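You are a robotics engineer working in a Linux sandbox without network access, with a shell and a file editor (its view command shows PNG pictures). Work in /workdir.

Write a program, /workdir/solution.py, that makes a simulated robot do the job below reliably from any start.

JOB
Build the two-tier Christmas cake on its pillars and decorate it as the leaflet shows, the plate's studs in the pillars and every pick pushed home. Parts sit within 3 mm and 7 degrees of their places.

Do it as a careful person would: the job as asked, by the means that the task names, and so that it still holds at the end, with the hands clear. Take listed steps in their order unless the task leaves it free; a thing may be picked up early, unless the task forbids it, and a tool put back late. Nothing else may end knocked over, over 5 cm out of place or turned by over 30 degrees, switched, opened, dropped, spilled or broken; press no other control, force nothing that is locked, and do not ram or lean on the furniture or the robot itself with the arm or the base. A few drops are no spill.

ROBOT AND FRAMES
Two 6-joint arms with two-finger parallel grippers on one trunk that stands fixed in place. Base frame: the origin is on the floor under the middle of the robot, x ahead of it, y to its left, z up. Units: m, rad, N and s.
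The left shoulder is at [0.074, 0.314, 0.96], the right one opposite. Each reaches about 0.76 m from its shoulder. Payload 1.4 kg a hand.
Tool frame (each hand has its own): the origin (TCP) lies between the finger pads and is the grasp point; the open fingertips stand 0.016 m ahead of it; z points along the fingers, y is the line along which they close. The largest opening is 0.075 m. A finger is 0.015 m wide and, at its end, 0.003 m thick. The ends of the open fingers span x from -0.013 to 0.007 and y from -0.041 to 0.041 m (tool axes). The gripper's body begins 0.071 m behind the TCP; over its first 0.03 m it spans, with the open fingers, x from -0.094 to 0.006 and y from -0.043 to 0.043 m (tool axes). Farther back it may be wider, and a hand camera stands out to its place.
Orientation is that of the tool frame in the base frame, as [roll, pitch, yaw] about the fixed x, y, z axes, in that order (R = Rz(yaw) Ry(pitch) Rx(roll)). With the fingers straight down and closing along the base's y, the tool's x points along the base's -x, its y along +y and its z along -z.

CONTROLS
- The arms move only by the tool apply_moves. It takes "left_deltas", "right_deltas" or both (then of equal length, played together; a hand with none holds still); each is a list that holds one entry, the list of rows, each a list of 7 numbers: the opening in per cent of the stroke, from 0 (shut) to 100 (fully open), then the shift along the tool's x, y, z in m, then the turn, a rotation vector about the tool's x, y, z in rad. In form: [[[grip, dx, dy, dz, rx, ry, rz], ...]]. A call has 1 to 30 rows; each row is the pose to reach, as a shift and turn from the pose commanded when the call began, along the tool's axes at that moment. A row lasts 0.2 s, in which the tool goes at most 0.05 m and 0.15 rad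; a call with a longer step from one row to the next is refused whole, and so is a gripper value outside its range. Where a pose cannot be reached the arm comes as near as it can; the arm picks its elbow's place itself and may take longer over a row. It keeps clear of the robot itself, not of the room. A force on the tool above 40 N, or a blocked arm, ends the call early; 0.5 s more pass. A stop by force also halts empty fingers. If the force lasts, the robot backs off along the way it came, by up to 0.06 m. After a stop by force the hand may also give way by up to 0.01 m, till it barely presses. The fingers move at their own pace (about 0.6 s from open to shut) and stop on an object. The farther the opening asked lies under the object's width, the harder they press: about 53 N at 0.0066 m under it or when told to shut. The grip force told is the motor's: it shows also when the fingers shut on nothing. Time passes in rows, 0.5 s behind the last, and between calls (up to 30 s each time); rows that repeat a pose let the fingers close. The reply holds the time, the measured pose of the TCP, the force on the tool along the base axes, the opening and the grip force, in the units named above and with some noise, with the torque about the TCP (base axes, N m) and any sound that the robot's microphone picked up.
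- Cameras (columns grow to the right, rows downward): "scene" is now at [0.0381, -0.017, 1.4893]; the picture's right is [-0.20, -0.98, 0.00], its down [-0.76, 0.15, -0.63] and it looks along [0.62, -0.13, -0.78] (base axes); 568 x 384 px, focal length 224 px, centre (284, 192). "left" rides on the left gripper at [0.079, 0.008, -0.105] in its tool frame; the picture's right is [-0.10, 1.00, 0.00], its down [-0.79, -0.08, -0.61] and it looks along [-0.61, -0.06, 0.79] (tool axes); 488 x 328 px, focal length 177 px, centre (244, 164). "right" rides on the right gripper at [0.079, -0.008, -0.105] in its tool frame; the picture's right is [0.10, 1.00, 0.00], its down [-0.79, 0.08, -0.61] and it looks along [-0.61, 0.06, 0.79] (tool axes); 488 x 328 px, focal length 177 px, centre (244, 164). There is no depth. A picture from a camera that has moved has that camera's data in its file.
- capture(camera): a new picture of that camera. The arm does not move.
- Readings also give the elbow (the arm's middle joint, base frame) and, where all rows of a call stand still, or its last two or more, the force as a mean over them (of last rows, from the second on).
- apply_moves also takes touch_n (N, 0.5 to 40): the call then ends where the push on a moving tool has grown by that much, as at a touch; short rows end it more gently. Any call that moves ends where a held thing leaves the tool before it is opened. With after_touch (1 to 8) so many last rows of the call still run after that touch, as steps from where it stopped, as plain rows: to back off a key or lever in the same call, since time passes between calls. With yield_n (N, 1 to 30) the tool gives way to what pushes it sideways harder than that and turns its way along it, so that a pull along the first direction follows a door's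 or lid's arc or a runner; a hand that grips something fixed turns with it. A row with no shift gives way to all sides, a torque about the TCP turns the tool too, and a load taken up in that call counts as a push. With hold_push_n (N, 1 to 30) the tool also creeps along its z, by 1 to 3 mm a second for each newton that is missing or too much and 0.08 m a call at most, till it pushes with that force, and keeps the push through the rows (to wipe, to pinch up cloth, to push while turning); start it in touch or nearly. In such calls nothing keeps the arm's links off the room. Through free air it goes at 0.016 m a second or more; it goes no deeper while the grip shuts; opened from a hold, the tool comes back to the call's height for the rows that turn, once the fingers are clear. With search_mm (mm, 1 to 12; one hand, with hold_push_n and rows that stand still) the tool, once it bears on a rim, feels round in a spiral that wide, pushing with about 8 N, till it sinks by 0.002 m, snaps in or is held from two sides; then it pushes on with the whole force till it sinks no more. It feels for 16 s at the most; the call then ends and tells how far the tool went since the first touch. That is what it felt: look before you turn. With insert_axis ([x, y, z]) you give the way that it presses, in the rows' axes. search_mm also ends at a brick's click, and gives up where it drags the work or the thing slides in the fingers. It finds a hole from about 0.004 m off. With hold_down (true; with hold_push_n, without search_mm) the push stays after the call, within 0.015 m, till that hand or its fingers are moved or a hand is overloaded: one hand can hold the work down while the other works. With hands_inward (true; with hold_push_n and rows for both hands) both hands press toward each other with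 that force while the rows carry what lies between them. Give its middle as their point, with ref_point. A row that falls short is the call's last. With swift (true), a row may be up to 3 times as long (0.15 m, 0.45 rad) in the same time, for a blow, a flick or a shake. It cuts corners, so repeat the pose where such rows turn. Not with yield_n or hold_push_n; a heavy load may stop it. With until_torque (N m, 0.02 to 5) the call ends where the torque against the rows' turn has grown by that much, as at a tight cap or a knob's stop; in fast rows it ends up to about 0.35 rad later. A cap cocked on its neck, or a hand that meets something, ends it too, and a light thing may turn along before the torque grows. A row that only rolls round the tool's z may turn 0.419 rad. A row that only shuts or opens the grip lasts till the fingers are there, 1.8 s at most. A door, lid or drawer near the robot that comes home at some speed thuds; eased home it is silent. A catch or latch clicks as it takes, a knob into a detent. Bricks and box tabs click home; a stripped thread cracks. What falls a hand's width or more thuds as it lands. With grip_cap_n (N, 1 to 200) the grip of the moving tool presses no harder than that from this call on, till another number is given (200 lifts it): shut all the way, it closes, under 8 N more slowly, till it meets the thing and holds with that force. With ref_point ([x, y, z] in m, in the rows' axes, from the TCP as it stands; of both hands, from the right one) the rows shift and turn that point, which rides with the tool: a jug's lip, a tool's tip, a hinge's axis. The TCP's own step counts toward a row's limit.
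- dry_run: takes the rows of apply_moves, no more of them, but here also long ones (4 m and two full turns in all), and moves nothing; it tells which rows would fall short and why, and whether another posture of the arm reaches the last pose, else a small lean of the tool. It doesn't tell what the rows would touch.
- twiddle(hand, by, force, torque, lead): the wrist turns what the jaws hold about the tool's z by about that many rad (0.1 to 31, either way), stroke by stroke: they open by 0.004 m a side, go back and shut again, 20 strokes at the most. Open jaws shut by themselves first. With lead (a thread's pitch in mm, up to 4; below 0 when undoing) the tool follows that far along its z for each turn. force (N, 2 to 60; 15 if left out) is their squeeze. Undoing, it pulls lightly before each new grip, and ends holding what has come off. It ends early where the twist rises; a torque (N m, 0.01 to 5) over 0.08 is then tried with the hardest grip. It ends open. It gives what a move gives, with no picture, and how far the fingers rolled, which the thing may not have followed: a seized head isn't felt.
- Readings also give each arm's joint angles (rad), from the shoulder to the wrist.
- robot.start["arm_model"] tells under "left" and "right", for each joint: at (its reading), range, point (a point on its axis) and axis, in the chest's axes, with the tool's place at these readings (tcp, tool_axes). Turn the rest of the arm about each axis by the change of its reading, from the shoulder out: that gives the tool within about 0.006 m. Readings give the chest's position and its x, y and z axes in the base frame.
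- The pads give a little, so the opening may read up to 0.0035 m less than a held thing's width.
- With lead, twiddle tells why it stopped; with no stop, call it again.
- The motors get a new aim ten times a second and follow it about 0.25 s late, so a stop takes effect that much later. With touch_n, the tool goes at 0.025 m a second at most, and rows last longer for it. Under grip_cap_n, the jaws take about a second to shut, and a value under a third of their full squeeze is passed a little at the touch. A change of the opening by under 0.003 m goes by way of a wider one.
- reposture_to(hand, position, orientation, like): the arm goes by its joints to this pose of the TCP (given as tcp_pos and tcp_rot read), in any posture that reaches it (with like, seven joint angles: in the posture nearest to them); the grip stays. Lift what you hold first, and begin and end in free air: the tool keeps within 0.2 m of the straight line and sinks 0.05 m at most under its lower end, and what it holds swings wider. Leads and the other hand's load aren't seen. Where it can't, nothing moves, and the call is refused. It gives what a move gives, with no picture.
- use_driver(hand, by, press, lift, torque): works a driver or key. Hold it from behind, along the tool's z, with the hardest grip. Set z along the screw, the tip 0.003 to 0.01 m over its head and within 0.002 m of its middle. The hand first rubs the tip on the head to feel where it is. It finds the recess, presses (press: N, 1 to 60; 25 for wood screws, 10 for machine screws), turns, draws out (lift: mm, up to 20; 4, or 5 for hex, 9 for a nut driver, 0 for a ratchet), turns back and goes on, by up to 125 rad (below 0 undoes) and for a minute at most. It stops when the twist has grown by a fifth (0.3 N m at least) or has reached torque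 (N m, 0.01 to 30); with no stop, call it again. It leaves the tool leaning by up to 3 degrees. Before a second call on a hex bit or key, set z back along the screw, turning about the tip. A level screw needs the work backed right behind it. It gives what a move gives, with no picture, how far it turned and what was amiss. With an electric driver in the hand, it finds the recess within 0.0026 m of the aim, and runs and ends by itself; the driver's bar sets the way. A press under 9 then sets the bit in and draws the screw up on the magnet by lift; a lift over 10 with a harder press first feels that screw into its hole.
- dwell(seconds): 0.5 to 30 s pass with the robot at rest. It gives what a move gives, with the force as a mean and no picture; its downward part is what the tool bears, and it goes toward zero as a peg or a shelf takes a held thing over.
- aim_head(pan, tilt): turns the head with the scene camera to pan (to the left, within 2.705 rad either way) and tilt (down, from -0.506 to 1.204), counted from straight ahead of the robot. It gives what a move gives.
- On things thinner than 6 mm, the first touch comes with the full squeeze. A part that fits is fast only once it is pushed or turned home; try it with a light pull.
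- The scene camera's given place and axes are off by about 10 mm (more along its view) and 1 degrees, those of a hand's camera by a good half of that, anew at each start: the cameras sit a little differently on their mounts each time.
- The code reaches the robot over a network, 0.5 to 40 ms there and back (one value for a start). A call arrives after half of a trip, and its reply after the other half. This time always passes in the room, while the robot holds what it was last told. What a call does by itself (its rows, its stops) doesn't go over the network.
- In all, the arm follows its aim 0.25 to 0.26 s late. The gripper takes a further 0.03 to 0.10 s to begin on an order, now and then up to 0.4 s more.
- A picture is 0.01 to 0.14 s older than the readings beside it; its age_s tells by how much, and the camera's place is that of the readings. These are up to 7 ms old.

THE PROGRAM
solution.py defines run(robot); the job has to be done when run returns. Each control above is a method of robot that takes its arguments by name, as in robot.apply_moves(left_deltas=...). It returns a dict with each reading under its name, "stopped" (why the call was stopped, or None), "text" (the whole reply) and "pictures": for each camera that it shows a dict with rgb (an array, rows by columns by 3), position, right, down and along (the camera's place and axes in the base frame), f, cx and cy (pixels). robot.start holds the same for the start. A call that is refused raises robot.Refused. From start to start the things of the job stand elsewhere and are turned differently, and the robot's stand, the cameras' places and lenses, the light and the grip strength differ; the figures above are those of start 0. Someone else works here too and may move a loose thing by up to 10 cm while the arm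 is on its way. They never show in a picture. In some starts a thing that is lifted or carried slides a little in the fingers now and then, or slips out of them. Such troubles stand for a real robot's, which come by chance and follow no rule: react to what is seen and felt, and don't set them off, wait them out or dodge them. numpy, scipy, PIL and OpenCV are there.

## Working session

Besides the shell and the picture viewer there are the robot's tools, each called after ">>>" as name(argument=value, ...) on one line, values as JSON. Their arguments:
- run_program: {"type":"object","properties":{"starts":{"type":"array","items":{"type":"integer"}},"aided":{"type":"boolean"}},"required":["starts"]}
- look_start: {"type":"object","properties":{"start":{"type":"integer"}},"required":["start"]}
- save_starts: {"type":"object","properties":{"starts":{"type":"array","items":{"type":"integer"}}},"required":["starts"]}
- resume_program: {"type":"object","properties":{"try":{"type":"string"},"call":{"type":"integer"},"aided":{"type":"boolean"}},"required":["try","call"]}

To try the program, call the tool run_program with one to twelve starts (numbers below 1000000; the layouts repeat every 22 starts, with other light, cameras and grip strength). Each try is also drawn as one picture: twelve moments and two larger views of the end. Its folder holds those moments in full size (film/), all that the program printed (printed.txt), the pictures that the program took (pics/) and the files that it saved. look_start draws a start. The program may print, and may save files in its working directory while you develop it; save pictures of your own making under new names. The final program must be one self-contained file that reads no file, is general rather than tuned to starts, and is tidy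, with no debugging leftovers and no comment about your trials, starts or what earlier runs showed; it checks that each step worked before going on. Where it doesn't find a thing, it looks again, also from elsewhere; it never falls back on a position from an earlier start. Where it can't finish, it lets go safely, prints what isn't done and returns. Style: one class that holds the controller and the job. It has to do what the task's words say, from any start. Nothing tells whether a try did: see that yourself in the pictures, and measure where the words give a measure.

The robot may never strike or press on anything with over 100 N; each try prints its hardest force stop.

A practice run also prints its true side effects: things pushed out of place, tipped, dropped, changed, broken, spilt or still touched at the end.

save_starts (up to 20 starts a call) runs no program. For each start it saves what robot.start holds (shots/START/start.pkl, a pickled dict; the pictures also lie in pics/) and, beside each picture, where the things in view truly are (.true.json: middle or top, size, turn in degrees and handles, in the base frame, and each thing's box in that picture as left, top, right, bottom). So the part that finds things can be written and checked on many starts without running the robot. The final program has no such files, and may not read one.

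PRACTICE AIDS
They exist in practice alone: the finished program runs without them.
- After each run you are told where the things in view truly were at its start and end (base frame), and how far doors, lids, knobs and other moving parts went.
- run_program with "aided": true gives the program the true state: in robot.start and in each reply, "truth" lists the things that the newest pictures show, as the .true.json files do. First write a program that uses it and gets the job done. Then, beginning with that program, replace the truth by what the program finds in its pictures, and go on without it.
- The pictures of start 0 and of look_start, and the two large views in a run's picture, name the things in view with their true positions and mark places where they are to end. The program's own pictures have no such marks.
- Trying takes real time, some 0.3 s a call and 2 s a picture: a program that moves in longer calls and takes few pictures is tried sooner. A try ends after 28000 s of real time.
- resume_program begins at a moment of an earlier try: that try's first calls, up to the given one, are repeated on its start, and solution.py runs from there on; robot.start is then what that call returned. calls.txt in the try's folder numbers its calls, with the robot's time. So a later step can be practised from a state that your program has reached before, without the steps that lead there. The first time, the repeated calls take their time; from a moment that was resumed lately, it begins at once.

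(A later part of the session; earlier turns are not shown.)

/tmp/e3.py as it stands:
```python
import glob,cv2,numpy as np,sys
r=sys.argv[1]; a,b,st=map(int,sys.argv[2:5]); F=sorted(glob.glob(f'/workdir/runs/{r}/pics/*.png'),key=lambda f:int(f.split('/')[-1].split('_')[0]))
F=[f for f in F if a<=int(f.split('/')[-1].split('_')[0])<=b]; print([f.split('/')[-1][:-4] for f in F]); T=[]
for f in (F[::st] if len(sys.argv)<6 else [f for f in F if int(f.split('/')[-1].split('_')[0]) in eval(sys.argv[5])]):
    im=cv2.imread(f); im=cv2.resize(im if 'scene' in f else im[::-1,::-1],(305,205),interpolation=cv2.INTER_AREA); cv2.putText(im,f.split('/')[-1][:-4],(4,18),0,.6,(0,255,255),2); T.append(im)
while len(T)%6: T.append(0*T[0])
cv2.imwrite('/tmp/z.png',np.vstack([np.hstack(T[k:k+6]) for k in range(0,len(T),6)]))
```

View /tmp/z203a.png

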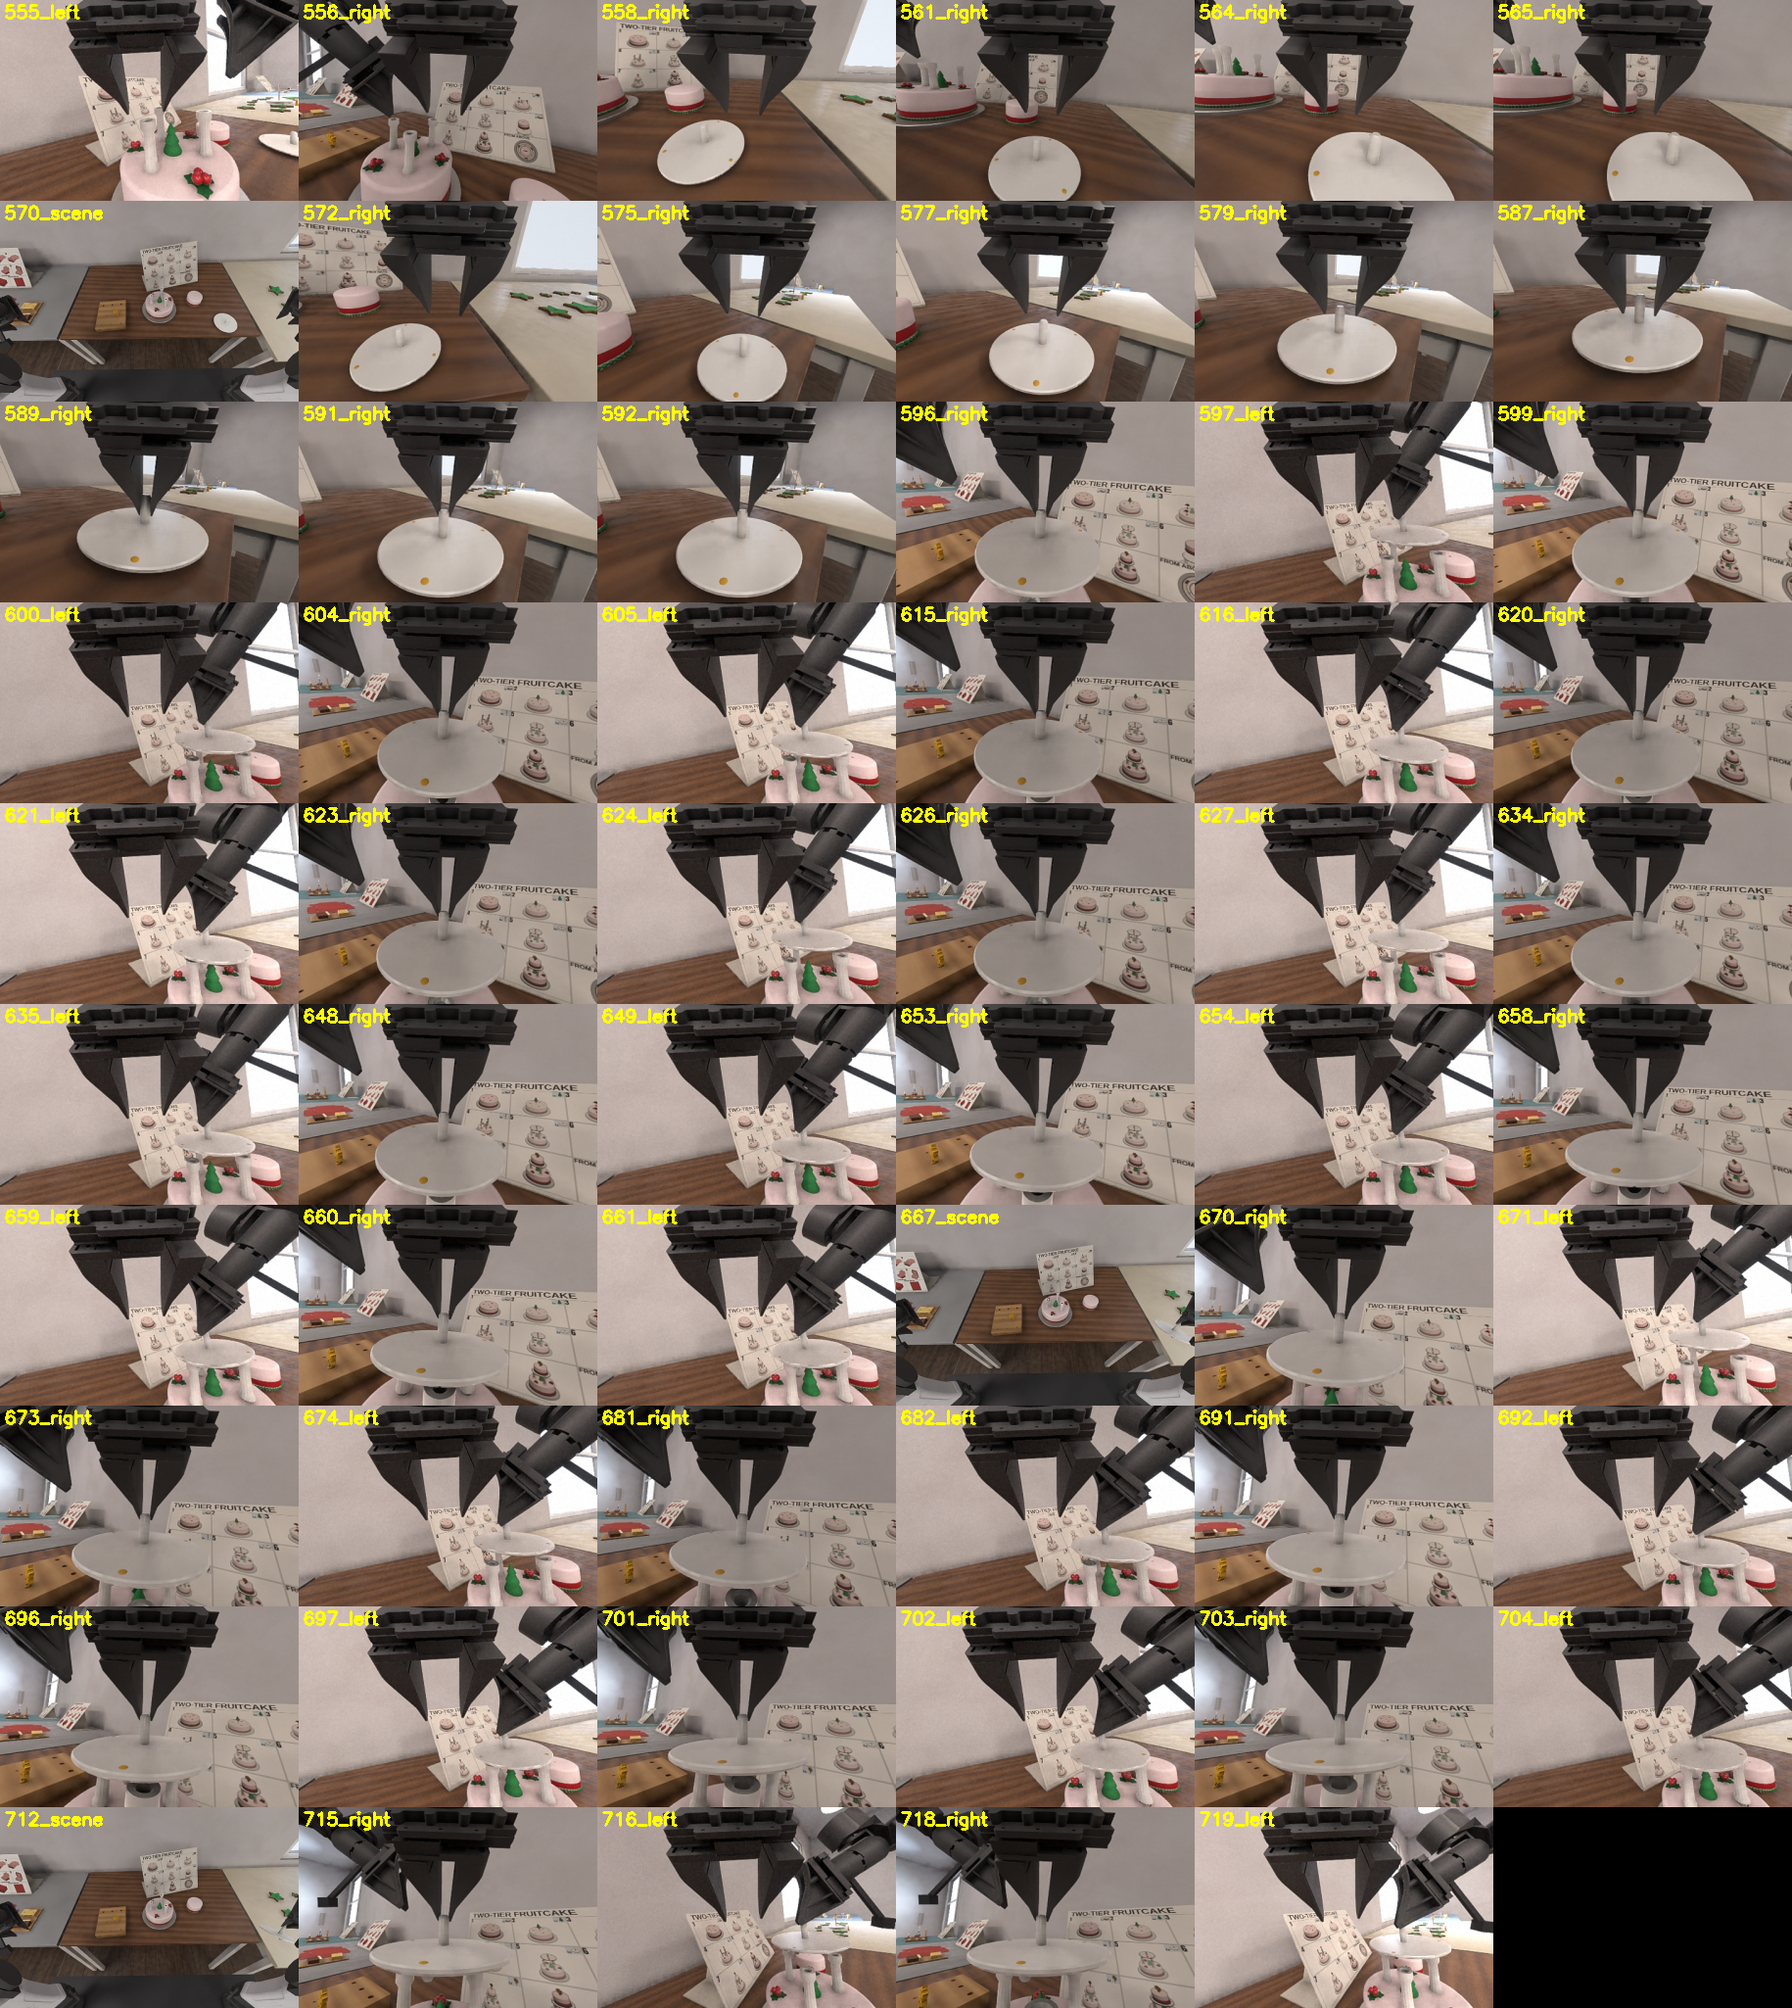

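View /tmp/z203b.png

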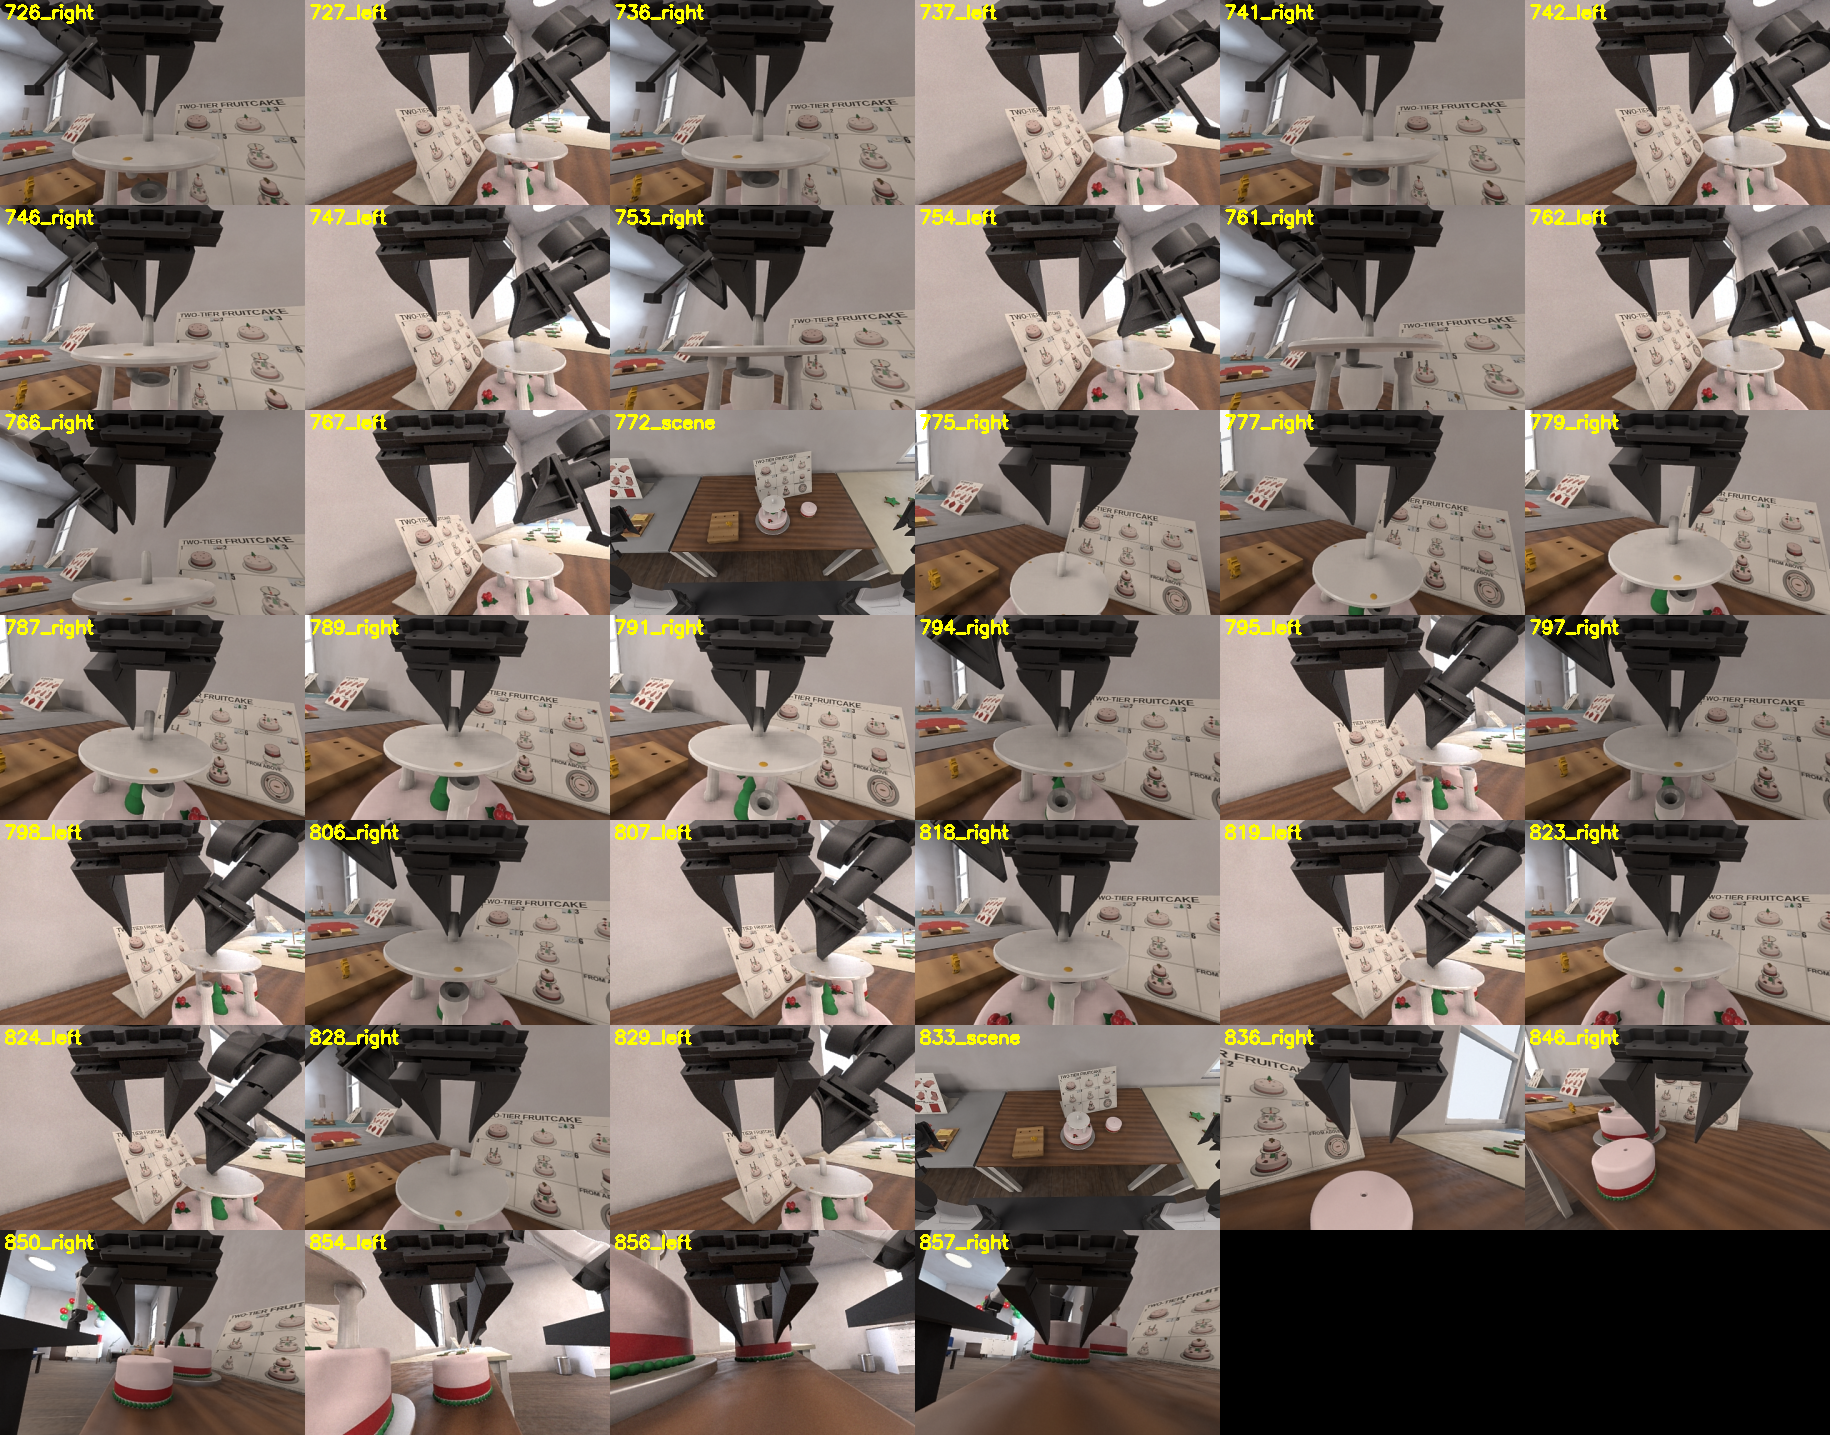

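>>> run_program(starts=[212,213,214,215,216,217,218,219,220,221], aided=false)

```text
start 212: the program ran to its end; ended at 972 s after 709 calls; force stops 0; side effects: none; picture: runs/074_start212/film.png
truly, at the start (base frame, m): large fruit cake middle [0.541, -0.016, 0.783], turned -95.0 degrees; cake pillar middle [0.629, 0.292, 0.817], turned -116.0 degrees; holly pick middle [0.495, 0.352, 0.773], turned -116.0 degrees; cake pillar middle [0.603, 0.238, 0.817], turned -116.0 degrees; holly pick middle [0.469, 0.3, 0.773], turned -76.0 degrees; cake pillar middle [0.577, 0.185, 0.817], turned -116.0 degrees; holly pick middle [0.442, 0.248, 0.773], turned -36.0 degrees; sugar fir tree middle [0.543, 0.301, 0.792], turned -116.0 degrees; separator plate middle [0.526, -0.436, 0.763], turned -103.0 degrees; small fruit cake middle [0.476, -0.247, 0.77], turned -121.0 degrees; snowflake topper middle [0.512, 0.238, 0.789], turned -116.0 degrees; pillar block middle [0.54, 0.269, 0.758], turned -116.0 degrees
truly, at the end (base frame, m): large fruit cake middle [0.541, -0.016, 0.783], turned -95.0 degrees; cake pillar middle [0.512, -0.059, 0.825], turned -164.0 degrees; holly pick middle [0.472, -0.013, 0.824], turned 175.0 degrees; cake pillar middle [0.519, 0.031, 0.825], turned -131.0 degrees; separator plate middle [0.54, -0.016, 0.912], turned -95.0 degrees; small fruit cake middle [0.541, -0.016, 0.932], turned -113.0 degrees; snowflake topper middle [0.541, -0.016, 0.975], turned -120.0 degrees; pillar block middle [0.541, 0.269, 0.758], turned -116.0 degrees
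The cake is built and decorated.

start 213: the program ran to its end; ended at 1122 s after 855 calls; force stops 0; side effects: none; picture: runs/074_start213/film.png
truly, at the start (base frame, m): large fruit cake middle [0.55, -0.026, 0.783], turned -102.0 degrees; cake pillar middle [0.616, 0.293, 0.817], turned -89.0 degrees; holly pick middle [0.469, 0.284, 0.773], turned -89.0 degrees; cake pillar middle [0.617, 0.233, 0.817], turned -89.0 degrees; holly pick middle [0.47, 0.226, 0.773], turned -49.0 degrees; cake pillar middle [0.619, 0.173, 0.817], turned -89.0 degrees; holly pick middle [0.469, 0.167, 0.773], turned -9.0 degrees; sugar fir tree middle [0.535, 0.261, 0.792], turned -89.0 degrees; separator plate middle [0.528, -0.431, 0.763], turned -91.0 degrees; small fruit cake middle [0.693, -0.277, 0.77], turned -116.0 degrees; snowflake topper middle [0.536, 0.191, 0.789], turned -89.0 degrees; pillar block middle [0.547, 0.231, 0.758], turned -89.0 degrees
truly, at the end (base frame, m): large fruit cake middle [0.55, -0.026, 0.783], turned -102.0 degrees; cake pillar middle [0.534, 0.024, 0.825], turned -121.0 degrees; cake pillar middle [0.515, -0.064, 0.825], turned -126.0 degrees; holly pick middle [0.483, -0.009, 0.824], turned -3.0 degrees; separator plate middle [0.551, -0.026, 0.912], turned -102.0 degrees; small fruit cake middle [0.552, -0.027, 0.932], turned -109.0 degrees; snowflake topper middle [0.552, -0.027, 0.975], turned -126.0 degrees
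The cake is built and decorated.

start 214: the program ran to its end; ended at 1020 s after 756 calls; force stops 0; side effects: none; picture: runs/074_start214/film.png
truly, at the start (base frame, m): large fruit cake middle [0.541, -0.041, 0.783], turned -78.0 degrees; cake pillar middle [0.606, 0.299, 0.817], turned -93.0 degrees; holly pick middle [0.459, 0.301, 0.773], turned -93.0 degrees; cake pillar middle [0.603, 0.239, 0.817], turned -93.0 degrees; holly pick middle [0.455, 0.243, 0.773], turned -53.0 degrees; cake pillar middle [0.6, 0.179, 0.817], turned -93.0 degrees; holly pick middle [0.451, 0.184, 0.773], turned -13.0 degrees; sugar fir tree middle [0.523, 0.273, 0.792], turned -93.0 degrees; separator plate middle [0.473, -0.371, 0.763], turned -79.0 degrees; small fruit cake middle [0.698, -0.271, 0.77], turned -109.0 degrees; snowflake topper middle [0.519, 0.203, 0.789], turned -93.0 degrees; pillar block middle [0.533, 0.242, 0.758], turned -93.0 degrees
truly, at the end (base frame, m): large fruit cake middle [0.541, -0.041, 0.783], turned -78.0 degrees; cake pillar middle [0.506, -0.003, 0.825], turned -124.0 degrees; cake pillar middle [0.525, -0.091, 0.825], turned -125.0 degrees; holly pick middle [0.474, -0.053, 0.824], turned -16.0 degrees; separator plate middle [0.541, -0.041, 0.912], turned -78.0 degrees; small fruit cake middle [0.542, -0.041, 0.932], turned -98.0 degrees; snowflake topper middle [0.542, -0.041, 0.975], turned -124.0 degrees; pillar block middle [0.533, 0.242, 0.758], turned -93.0 degrees
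The cake is built and decorated.

start 215: the program ran to its end; ended at 1041 s after 778 calls; force stops 0; side effects: none; picture: runs/074_start215/film.png
truly, at the start (base frame, m): large fruit cake middle [0.596, -0.071, 0.783], turned -83.0 degrees; cake pillar middle [0.622, 0.253, 0.817], turned -92.0 degrees; holly pick middle [0.474, 0.254, 0.773], turned -92.0 degrees; cake pillar middle [0.619, 0.193, 0.817], turned -92.0 degrees; holly pick middle [0.471, 0.196, 0.773], turned -52.0 degrees; cake pillar middle [0.617, 0.133, 0.817], turned -92.0 degrees; holly pick middle [0.467, 0.137, 0.773], turned -12.0 degrees; sugar fir tree middle [0.538, 0.226, 0.792], turned -92.0 degrees; separator plate middle [0.542, -0.444, 0.763], turned -88.0 degrees; small fruit cake middle [0.647, -0.292, 0.77], turned -81.0 degrees; snowflake topper middle [0.536, 0.156, 0.789], turned -92.0 degrees
truly, at the end (base frame, m): large fruit cake middle [0.596, -0.071, 0.783], turned -83.0 degrees; cake pillar middle [0.576, -0.119, 0.825], turned -132.0 degrees; holly pick middle [0.625, -0.009, 0.824], turned -113.0 degrees; cake pillar middle [0.564, -0.03, 0.825], turned -117.0 degrees; holly pick middle [0.53, -0.079, 0.824], turned -71.0 degrees; separator plate middle [0.595, -0.07, 0.912], turned -82.0 degrees; small fruit cake middle [0.596, -0.07, 0.932], turned -66.0 degrees; snowflake topper middle [0.595, -0.07, 0.975], turned -125.0 degrees
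The cake is built and decorated.

start 216: the program ran to its end; ended at 1182 s after 787 calls; force stops 0; side effects: none; picture: runs/074_start216/film.png
truly, at the start (base frame, m): large fruit cake middle [0.594, -0.033, 0.783], turned -99.0 degrees; cake pillar middle [0.597, 0.286, 0.817], turned -108.0 degrees; holly pick middle [0.456, 0.328, 0.773], turned -108.0 degrees; cake pillar middle [0.578, 0.229, 0.817], turned -108.0 degrees; holly pick middle [0.437, 0.273, 0.773], turned -68.0 degrees; cake pillar middle [0.559, 0.172, 0.817], turned -108.0 degrees; holly pick middle [0.417, 0.217, 0.773], turned -28.0 degrees; sugar fir tree middle [0.51, 0.284, 0.792], turned -108.0 degrees; separator plate middle [0.528, -0.443, 0.763], turned -76.0 degrees; small fruit cake middle [0.65, -0.253, 0.77], turned -93.0 degrees; snowflake topper middle [0.488, 0.217, 0.789], turned -108.0 degrees; pillar block middle [0.512, 0.251, 0.758], turned -108.0 degrees
truly, at the end (base frame, m): large fruit cake middle [0.594, -0.033, 0.783], turned -99.0 degrees; cake pillar middle [0.575, 0.015, 0.825], turned -143.0 degrees; holly pick middle [0.528, -0.025, 0.824], turned -128.0 degrees; cake pillar middle [0.561, -0.074, 0.825], turned -132.0 degrees; separator plate middle [0.594, -0.033, 0.912], turned 21.0 degrees; small fruit cake middle [0.593, -0.033, 0.932], turned -89.0 degrees; snowflake topper middle [0.594, -0.033, 0.975], turned -125.0 degrees; pillar block middle [0.512, 0.251, 0.758], turned -108.0 degrees
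Setback: the small cake swings in the hands.
Setback: the small cake slides in the hands.
The cake is built and decorated.

start 217: the program ran to its end; ended at 988 s after 727 calls; force stops 0; side effects: none; picture: runs/074_start217/film.png
truly, at the start (base frame, m): large fruit cake middle [0.555, -0.025, 0.783], turned -102.0 degrees; cake pillar middle [0.612, 0.297, 0.817], turned -103.0 degrees; holly pick middle [0.468, 0.324, 0.773], turned -103.0 degrees; cake pillar middle [0.599, 0.238, 0.817], turned -103.0 degrees; holly pick middle [0.455, 0.268, 0.773], turned -63.0 degrees; cake pillar middle [0.586, 0.18, 0.817], turned -103.0 degrees; holly pick middle [0.44, 0.21, 0.773], turned -23.0 degrees; sugar fir tree middle [0.526, 0.286, 0.792], turned -103.0 degrees; separator plate middle [0.521, -0.29, 0.763], turned -108.0 degrees; small fruit cake middle [0.698, -0.244, 0.77], turned -60.0 degrees; snowflake topper middle [0.511, 0.217, 0.789], turned -103.0 degrees; pillar block middle [0.531, 0.254, 0.758], turned -103.0 degrees
truly, at the end (base frame, m): large fruit cake middle [0.556, -0.025, 0.783], turned -102.0 degrees; cake pillar middle [0.539, 0.024, 0.825], turned -133.0 degrees; holly pick middle [0.491, -0.009, 0.824], turned -61.0 degrees; cake pillar middle [0.521, -0.064, 0.825], turned -134.0 degrees; separator plate middle [0.556, -0.025, 0.912], turned -102.0 degrees; small fruit cake middle [0.556, -0.025, 0.932], turned -58.0 degrees; snowflake topper middle [0.556, -0.025, 0.975], turned -122.0 degrees; pillar block middle [0.531, 0.254, 0.758], turned -103.0 degrees
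The cake is built and decorated.

start 218: the program ran to its end; ended at 1040 s after 758 calls; force stops 0; side effects: none; picture: runs/074_start218/film.png
truly, at the start (base frame, m): large fruit cake middle [0.617, -0.016, 0.783], turned -94.0 degrees; cake pillar middle [0.623, 0.281, 0.817], turned -120.0 degrees; holly pick middle [0.493, 0.349, 0.773], turned -120.0 degrees; cake pillar middle [0.593, 0.229, 0.817], turned -120.0 degrees; holly pick middle [0.463, 0.299, 0.773], turned -80.0 degrees; cake pillar middle [0.563, 0.176, 0.817], turned -120.0 degrees; holly pick middle [0.432, 0.249, 0.773], turned -40.0 degrees; sugar fir tree middle [0.537, 0.295, 0.792], turned -120.0 degrees; separator plate middle [0.564, -0.409, 0.763], turned -91.0 degrees; small fruit cake middle [0.532, -0.236, 0.77], turned -124.0 degrees; snowflake topper middle [0.502, 0.235, 0.789], turned -120.0 degrees; pillar block middle [0.532, 0.263, 0.758], turned -120.0 degrees
truly, at the end (base frame, m): large fruit cake middle [0.617, -0.016, 0.783], turned -94.0 degrees; cake pillar middle [0.588, -0.059, 0.825], turned -151.0 degrees; holly pick middle [0.548, -0.015, 0.824], turned 176.0 degrees; cake pillar middle [0.595, 0.031, 0.825], turned -129.0 degrees; separator plate middle [0.616, -0.016, 0.912], turned -94.0 degrees; small fruit cake middle [0.616, -0.015, 0.932], turned -121.0 degrees; snowflake topper middle [0.616, -0.015, 0.975], turned -124.0 degrees; pillar block middle [0.532, 0.263, 0.758], turned -120.0 degrees
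The cake is built and decorated.

start 219: the program ran to its end; ended at 1124 s after 787 calls; force stops 0; side effects: none; picture: runs/074_start219/film.png
truly, at the start (base frame, m): large fruit cake middle [0.601, -0.055, 0.783], turned -80.0 degrees; cake pillar middle [0.609, 0.261, 0.817], turned -112.0 degrees; holly pick middle [0.471, 0.312, 0.773], turned -112.0 degrees; cake pillar middle [0.586, 0.205, 0.817], turned -112.0 degrees; holly pick middle [0.449, 0.258, 0.773], turned -72.0 degrees; cake pillar middle [0.564, 0.15, 0.817], turned -112.0 degrees; holly pick middle [0.425, 0.204, 0.773], turned -32.0 degrees; sugar fir tree middle [0.522, 0.264, 0.792], turned -112.0 degrees; separator plate middle [0.531, -0.418, 0.763], turned -88.0 degrees; small fruit cake middle [0.687, -0.287, 0.77], turned -73.0 degrees; snowflake topper middle [0.495, 0.199, 0.789], turned -112.0 degrees
truly, at the end (base frame, m): large fruit cake middle [0.602, -0.055, 0.783], turned -81.0 degrees; cake pillar middle [0.568, -0.015, 0.825], turned -136.0 degrees; holly pick middle [0.536, -0.068, 0.824], turned -130.0 degrees; cake pillar middle [0.583, -0.104, 0.825], turned -134.0 degrees; holly pick middle [0.628, 0.008, 0.824], turned -122.0 degrees; separator plate middle [0.602, -0.055, 0.912], turned -80.0 degrees; small fruit cake middle [0.603, -0.055, 0.932], turned -58.0 degrees; snowflake topper middle [0.603, -0.055, 0.975], turned -124.0 degrees
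Setback: the small cake swings in the hands.
The cake is built and decorated.

start 220: the program ran to its end; ended at 1075 s after 777 calls; force stops 0; side effects: none; picture: runs/074_start220/film.png
truly, at the start (base frame, m): large fruit cake middle [0.57, 0.027, 0.783], turned -101.0 degrees; cake pillar middle [0.521, 0.359, 0.817], turned -79.0 degrees; holly pick middle [0.377, 0.327, 0.773], turned -79.0 degrees; cake pillar middle [0.532, 0.3, 0.817], turned -79.0 degrees; holly pick middle [0.387, 0.27, 0.773], turned -39.0 degrees; cake pillar middle [0.543, 0.241, 0.817], turned -79.0 degrees; holly pick middle [0.396, 0.212, 0.773], turned 1.0 degrees; sugar fir tree middle [0.446, 0.315, 0.792], turned -79.0 degrees; separator plate middle [0.474, -0.34, 0.763], turned -71.0 degrees; small fruit cake middle [0.585, -0.183, 0.77], turned -85.0 degrees; snowflake topper middle [0.459, 0.246, 0.789], turned -79.0 degrees; pillar block middle [0.463, 0.288, 0.758], turned -79.0 degrees
truly, at the end (base frame, m): large fruit cake middle [0.571, 0.026, 0.783], turned -100.0 degrees; holly pick middle [0.506, 0.036, 0.822], turned -125.0 degrees; cake pillar middle [0.537, -0.014, 0.825], turned -118.0 degrees; cake pillar middle [0.553, 0.075, 0.825], turned -87.0 degrees; separator plate middle [0.571, 0.026, 0.912], turned 20.0 degrees; small fruit cake middle [0.571, 0.026, 0.932], turned -81.0 degrees; snowflake topper middle [0.572, 0.026, 0.975], turned -124.0 degrees; pillar block middle [0.463, 0.288, 0.758], turned -79.0 degrees
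Setback: the small cake is not seen where it should be.
The cake is built and decorated.

start 221: the program ran to its end; ended at 1012 s after 722 calls; force stops 0; side effects: none; picture: runs/074_start221/film.png
truly, at the start (base frame, m): large fruit cake middle [0.556, -0.041, 0.783], turned -65.0 degrees; cake pillar middle [0.571, 0.332, 0.817], turned -77.0 degrees; holly pick middle [0.429, 0.293, 0.773], turned -77.0 degrees; cake pillar middle [0.585, 0.273, 0.817], turned -77.0 degrees; holly pick middle [0.442, 0.236, 0.773], turned -37.0 degrees; cake pillar middle [0.598, 0.215, 0.817], turned -77.0 degrees; holly pick middle [0.454, 0.178, 0.773], turned 3.0 degrees; sugar fir tree middle [0.498, 0.284, 0.792], turned -77.0 degrees; separator plate middle [0.472, -0.405, 0.763], turned -70.0 degrees; small fruit cake middle [0.633, -0.276, 0.77], turned -95.0 degrees; snowflake topper middle [0.514, 0.216, 0.789], turned -77.0 degrees; pillar block middle [0.517, 0.257, 0.758], turned -77.0 degrees
truly, at the end (base frame, m): large fruit cake middle [0.557, -0.041, 0.783], turned -65.0 degrees; holly pick middle [0.497, -0.073, 0.824], turned -135.0 degrees; cake pillar middle [0.552, -0.093, 0.825], turned -107.0 degrees; holly pick middle [0.565, 0.029, 0.824], turned -56.0 degrees; cake pillar middle [0.514, -0.012, 0.825], turned -98.0 degrees; separator plate middle [0.557, -0.041, 0.912], turned -65.0 degrees; small fruit cake middle [0.558, -0.042, 0.932], turned -91.0 degrees; snowflake topper middle [0.558, -0.042, 0.975], turned -126.0 degrees; pillar block middle [0.517, 0.257, 0.758], turned -77.0 degrees
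The cake is built and decorated.
```

```bash
cd /workdir && ls runs/074_start220/film; python3 - <<'E'
import cv2,glob,numpy as np
im=cv2.imread('runs/074_start220/film.png'); print(im.shape)
for f in sorted(glob.glob('runs/074_start220/film/*')): print(f, cv2.imread(f).shape)
E
```

```text
00_0s.png
01_54s.png
02_99s.png
03_146s.png
04_206s.png
05_291s.png
06_366s.png
07_505s.png
08_692s.png
09_832s.png
10_950s.png
11_1075s.png
(1000, 1280, 3)
runs/074_start220/film/00_0s.png (400, 640, 3)
runs/074_start220/film/01_54s.png (400, 640, 3)
runs/074_start220/film/02_99s.png (400, 640, 3)
runs/074_start220/film/03_146s.png (400, 640, 3)
runs/074_start220/film/04_206s.png (400, 640, 3)
runs/074_start220/film/05_291s.png (400, 640, 3)
runs/074_start220/film/06_366s.png (400, 640, 3)
runs/074_start220/film/07_505s.png (400, 640, 3)
runs/074_start220/film/08_692s.png (400, 640, 3)
runs/074_start220/film/09_832s.png (400, 640, 3)
runs/074_start220/film/10_950s.png (400, 640, 3)
runs/074_start220/film/11_1075s.png (400, 640, 3)
```

View /workdir/runs/074_start220/film.png

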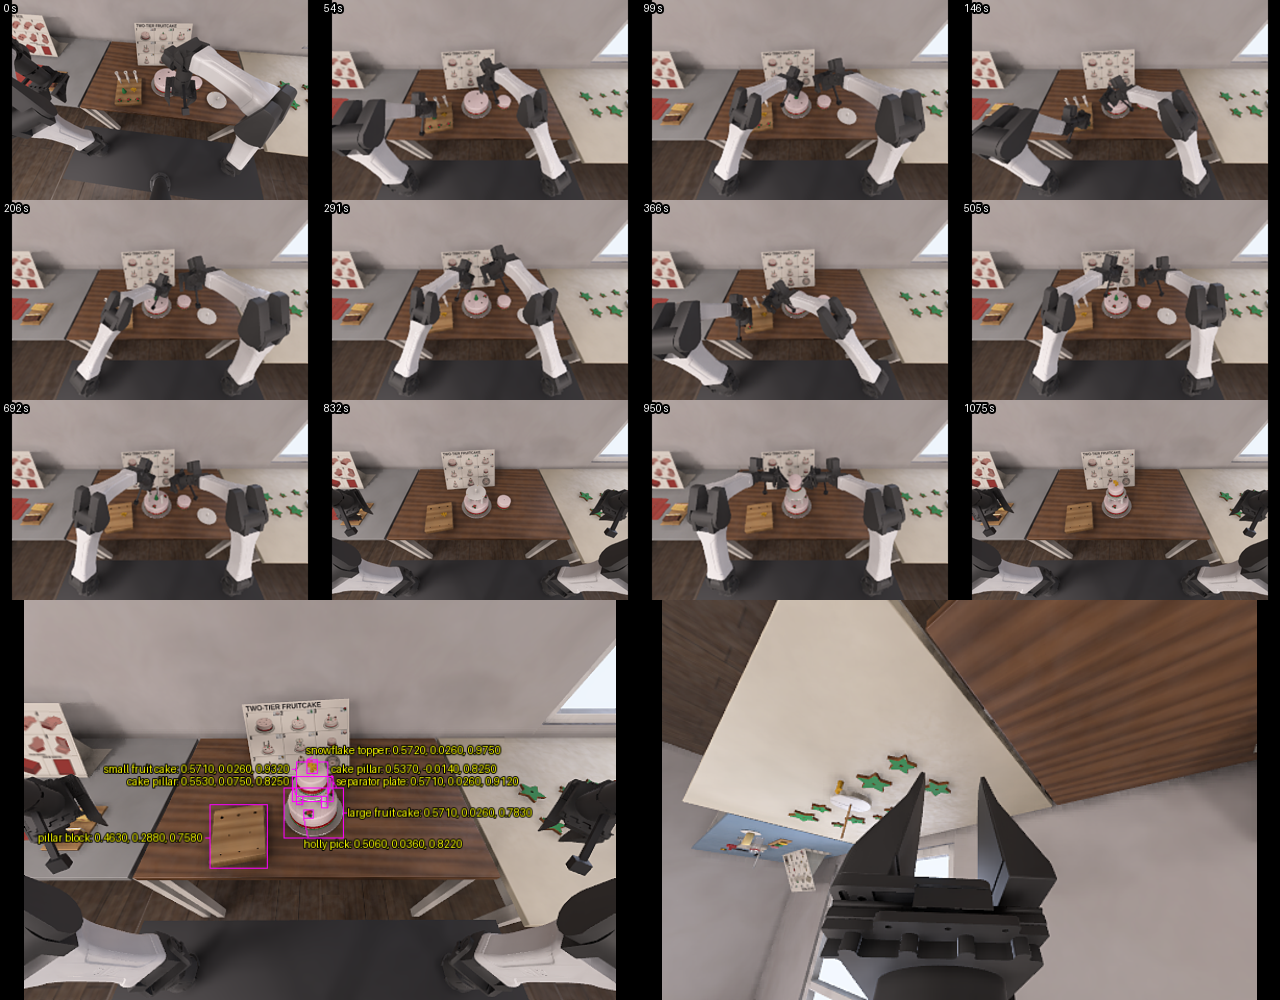

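```bash
cd /workdir && cat > /tmp/e5.py <<'E'
import glob,cv2,numpy as np
rows=[]
for s in range(212,222):
    F=sorted(glob.glob(f'/workdir/runs/074_start{s}/pics/*.png'),key=lambda f:int(f.split('/')[-1].split('_')[0]))
    n=[int(f.split('/')[-1].split('_')[0]) for f in F]; cam=[f.split('_')[-1][:-4] for f in F]
    k=[i for i in range(len(F)-7) if n[i]>430 and all(c=='right' for c in cam[i:i+7]) and cam[i-1]!='right']
    i=k[0]; print(s,[n[j] for j in k])
    pick=[F[j] for j in range(i-2,i+1) if cam[j]!='scene'][-2:]
    T=[]
    for f in pick:
        im=cv2.imread(f)[::-1,::-1][140:328,114:374]; im=cv2.resize(im,(455,329),interpolation=cv2.INTER_CUBIC)
        cv2.putText(im,f'{s} '+f.split('/')[-1][:-4],(4,18),0,.6,(0,255,255),2); T.append(im)
    rows.append(np.hstack(T))
cv2.imwrite('/tmp/z.png',np.vstack([np.hstack(rows[k:k+2]) for k in range(0,10,2)]))
E
python3 /tmp/e5.py
```

```text
212 [557]
213 [579]
214 [571]
215 [607]
216 [566]
217 [576]
218 [579]
219 [587]
220 [604]
221 [552]
```

View /tmp/z.png

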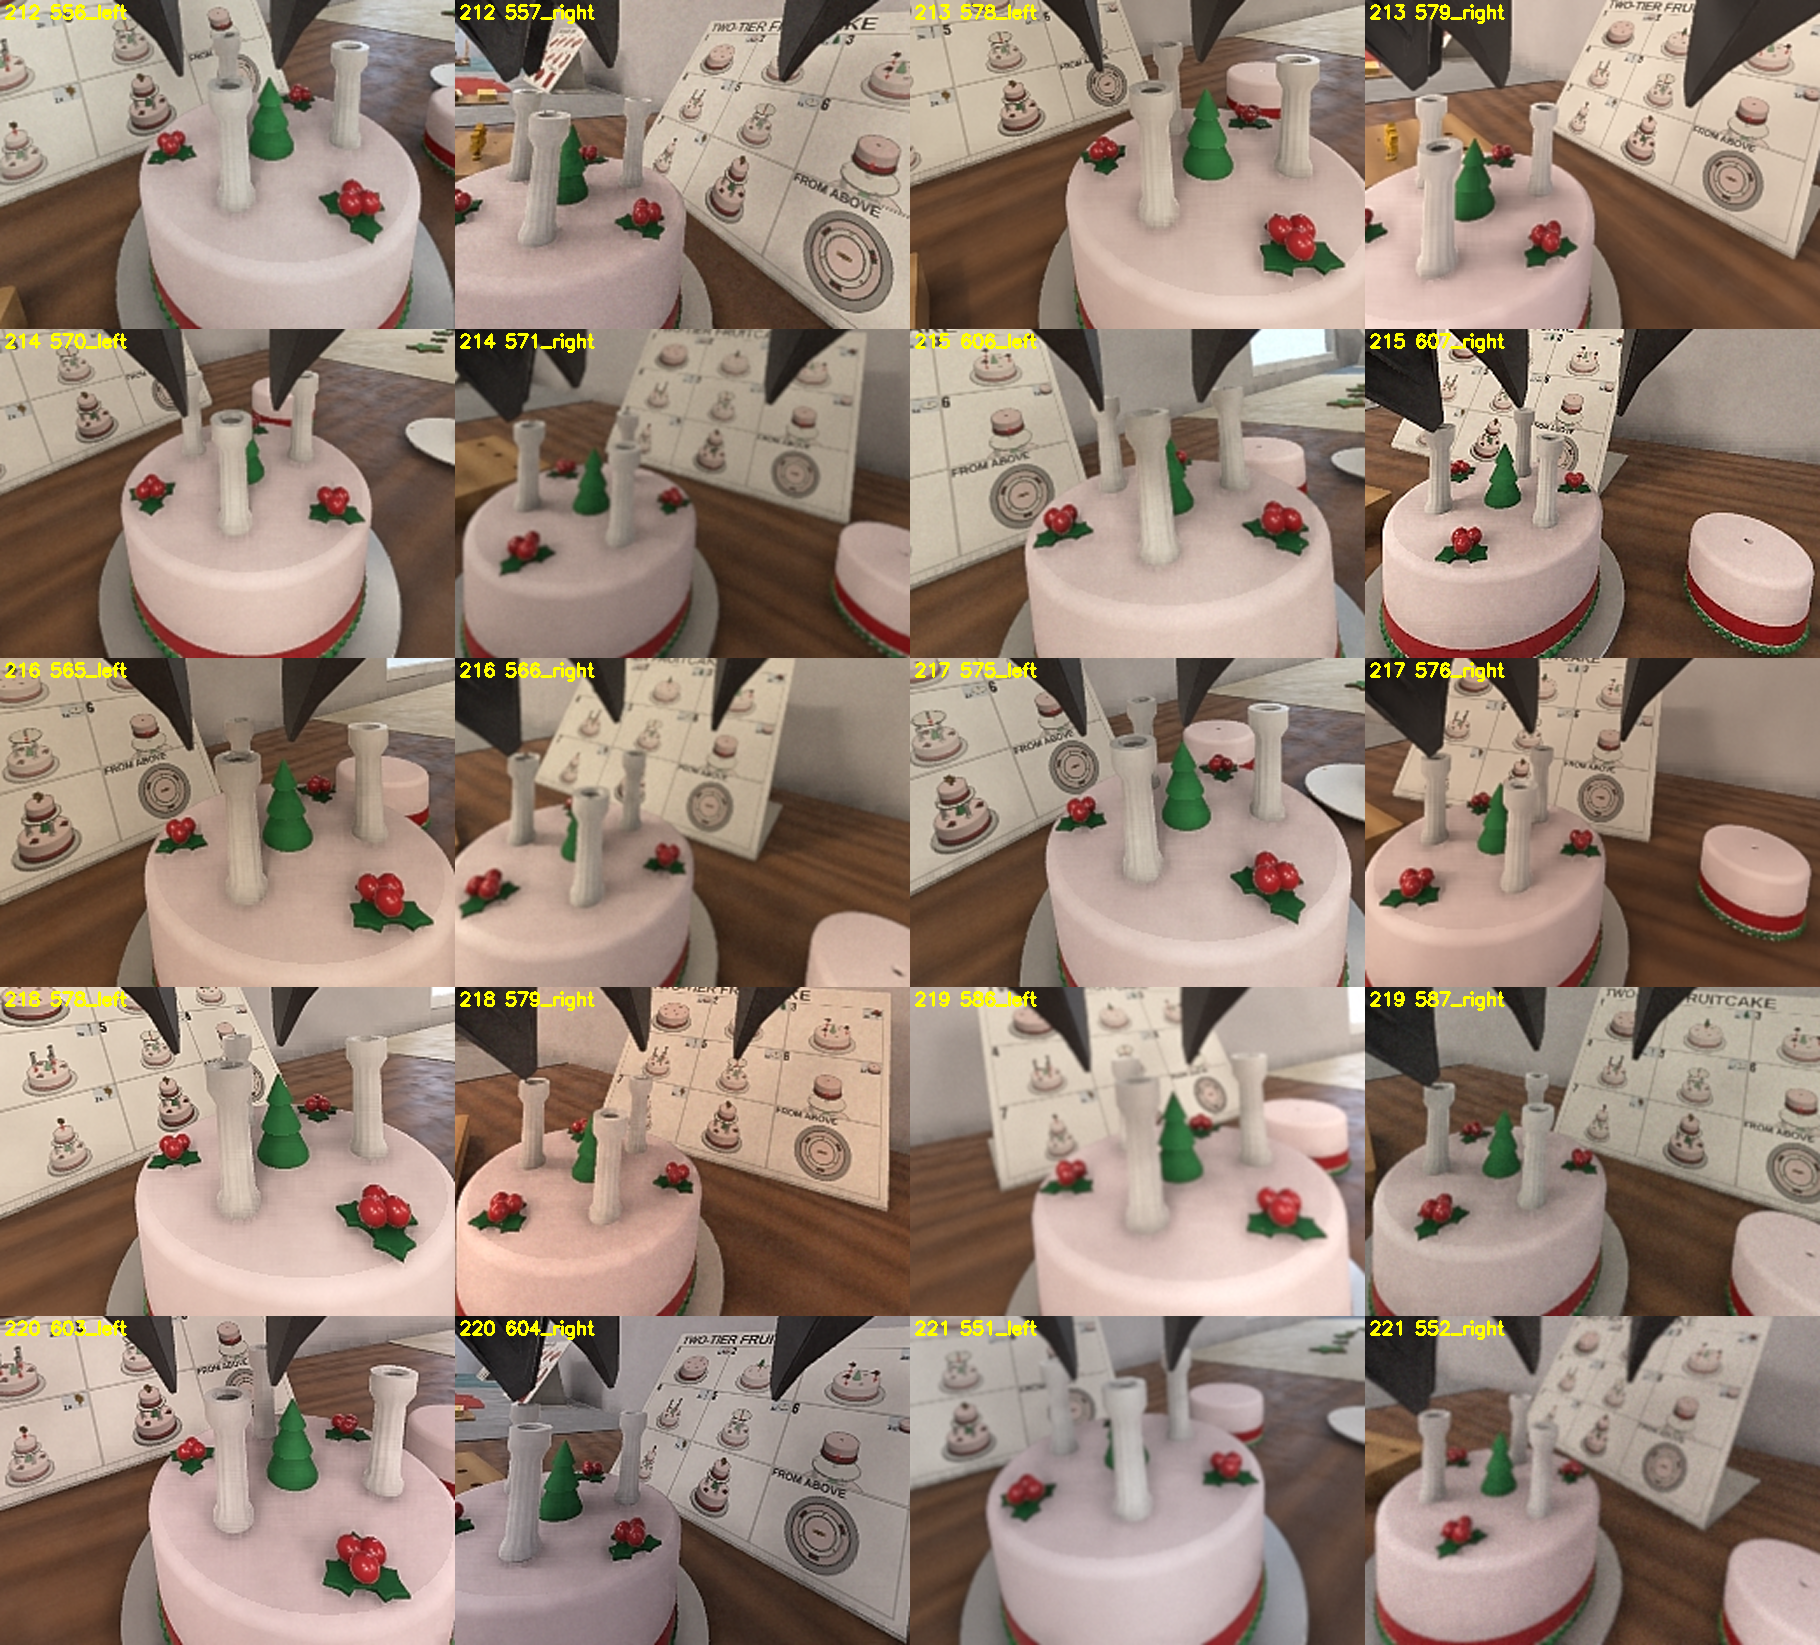

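```bash
cd /workdir && python3 /tmp/e3.py 074_start220 600 800 1; cp /tmp/z.png /tmp/z220.png; python3 /tmp/e3.py 074_start216 625 760 1; cp /tmp/z.png /tmp/z216.png;  python3 /tmp/e3.py 074_start219 645 760 1; cp /tmp/z.png /tmp/z219.png
```

```text
['603_left', '604_right', '607_right', '610_right', '612_right', '614_right', '622_right', '626_right', '628_right', '630_right', '635_right', '636_left', '638_right', '639_left', '648_right', '649_left', '659_right', '660_left', '664_right', '665_left', '670_right', '671_left', '676_right', '677_left', '682_right', '683_left', '687_scene', '690_right', '691_right', '694_scene', '697_right', '706_right', '711_right', '715_left', '717_left', '718_right', '722_left', '723_right', '725_left', '726_right', '728_left', '729_right', '741_left', '742_right', '747_left', '748_right', '758_left', '759_right', '764_left', '765_right', '766_left', '767_right', '770_left', '772_left', '774_left', '783_left', '785_left', '787_left', '791_left', '792_right', '794_left', '795_right']
['625_left', '629_right', '630_left', '635_scene', '638_right', '649_right', '652_right', '656_left', '658_left', '659_right', '663_left', '664_right', '680_scene', '683_right', '687_left', '689_left', '690_right', '694_left', '695_right', '710_scene', '713_right', '717_left', '719_left', '720_right', '724_left', '725_right', '727_left', '728_right', '731_left', '732_right', '743_left', '744_right', '749_left', '750_right', '754_left', '755_right']
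['646_right', '647_left', '652_right', '653_left', '658_right', '659_left', '664_scene', '667_right', '678_right', '681_right', '685_left', '687_left', '688_right', '692_left', '693_right', '709_scene', '712_right', '716_left', '718_left', '719_right', '723_left', '724_right', '726_left', '727_right', '730_left', '731_right', '742_left', '743_right', '749_left', '750_right', '755_left', '756_right', '760_left']
```

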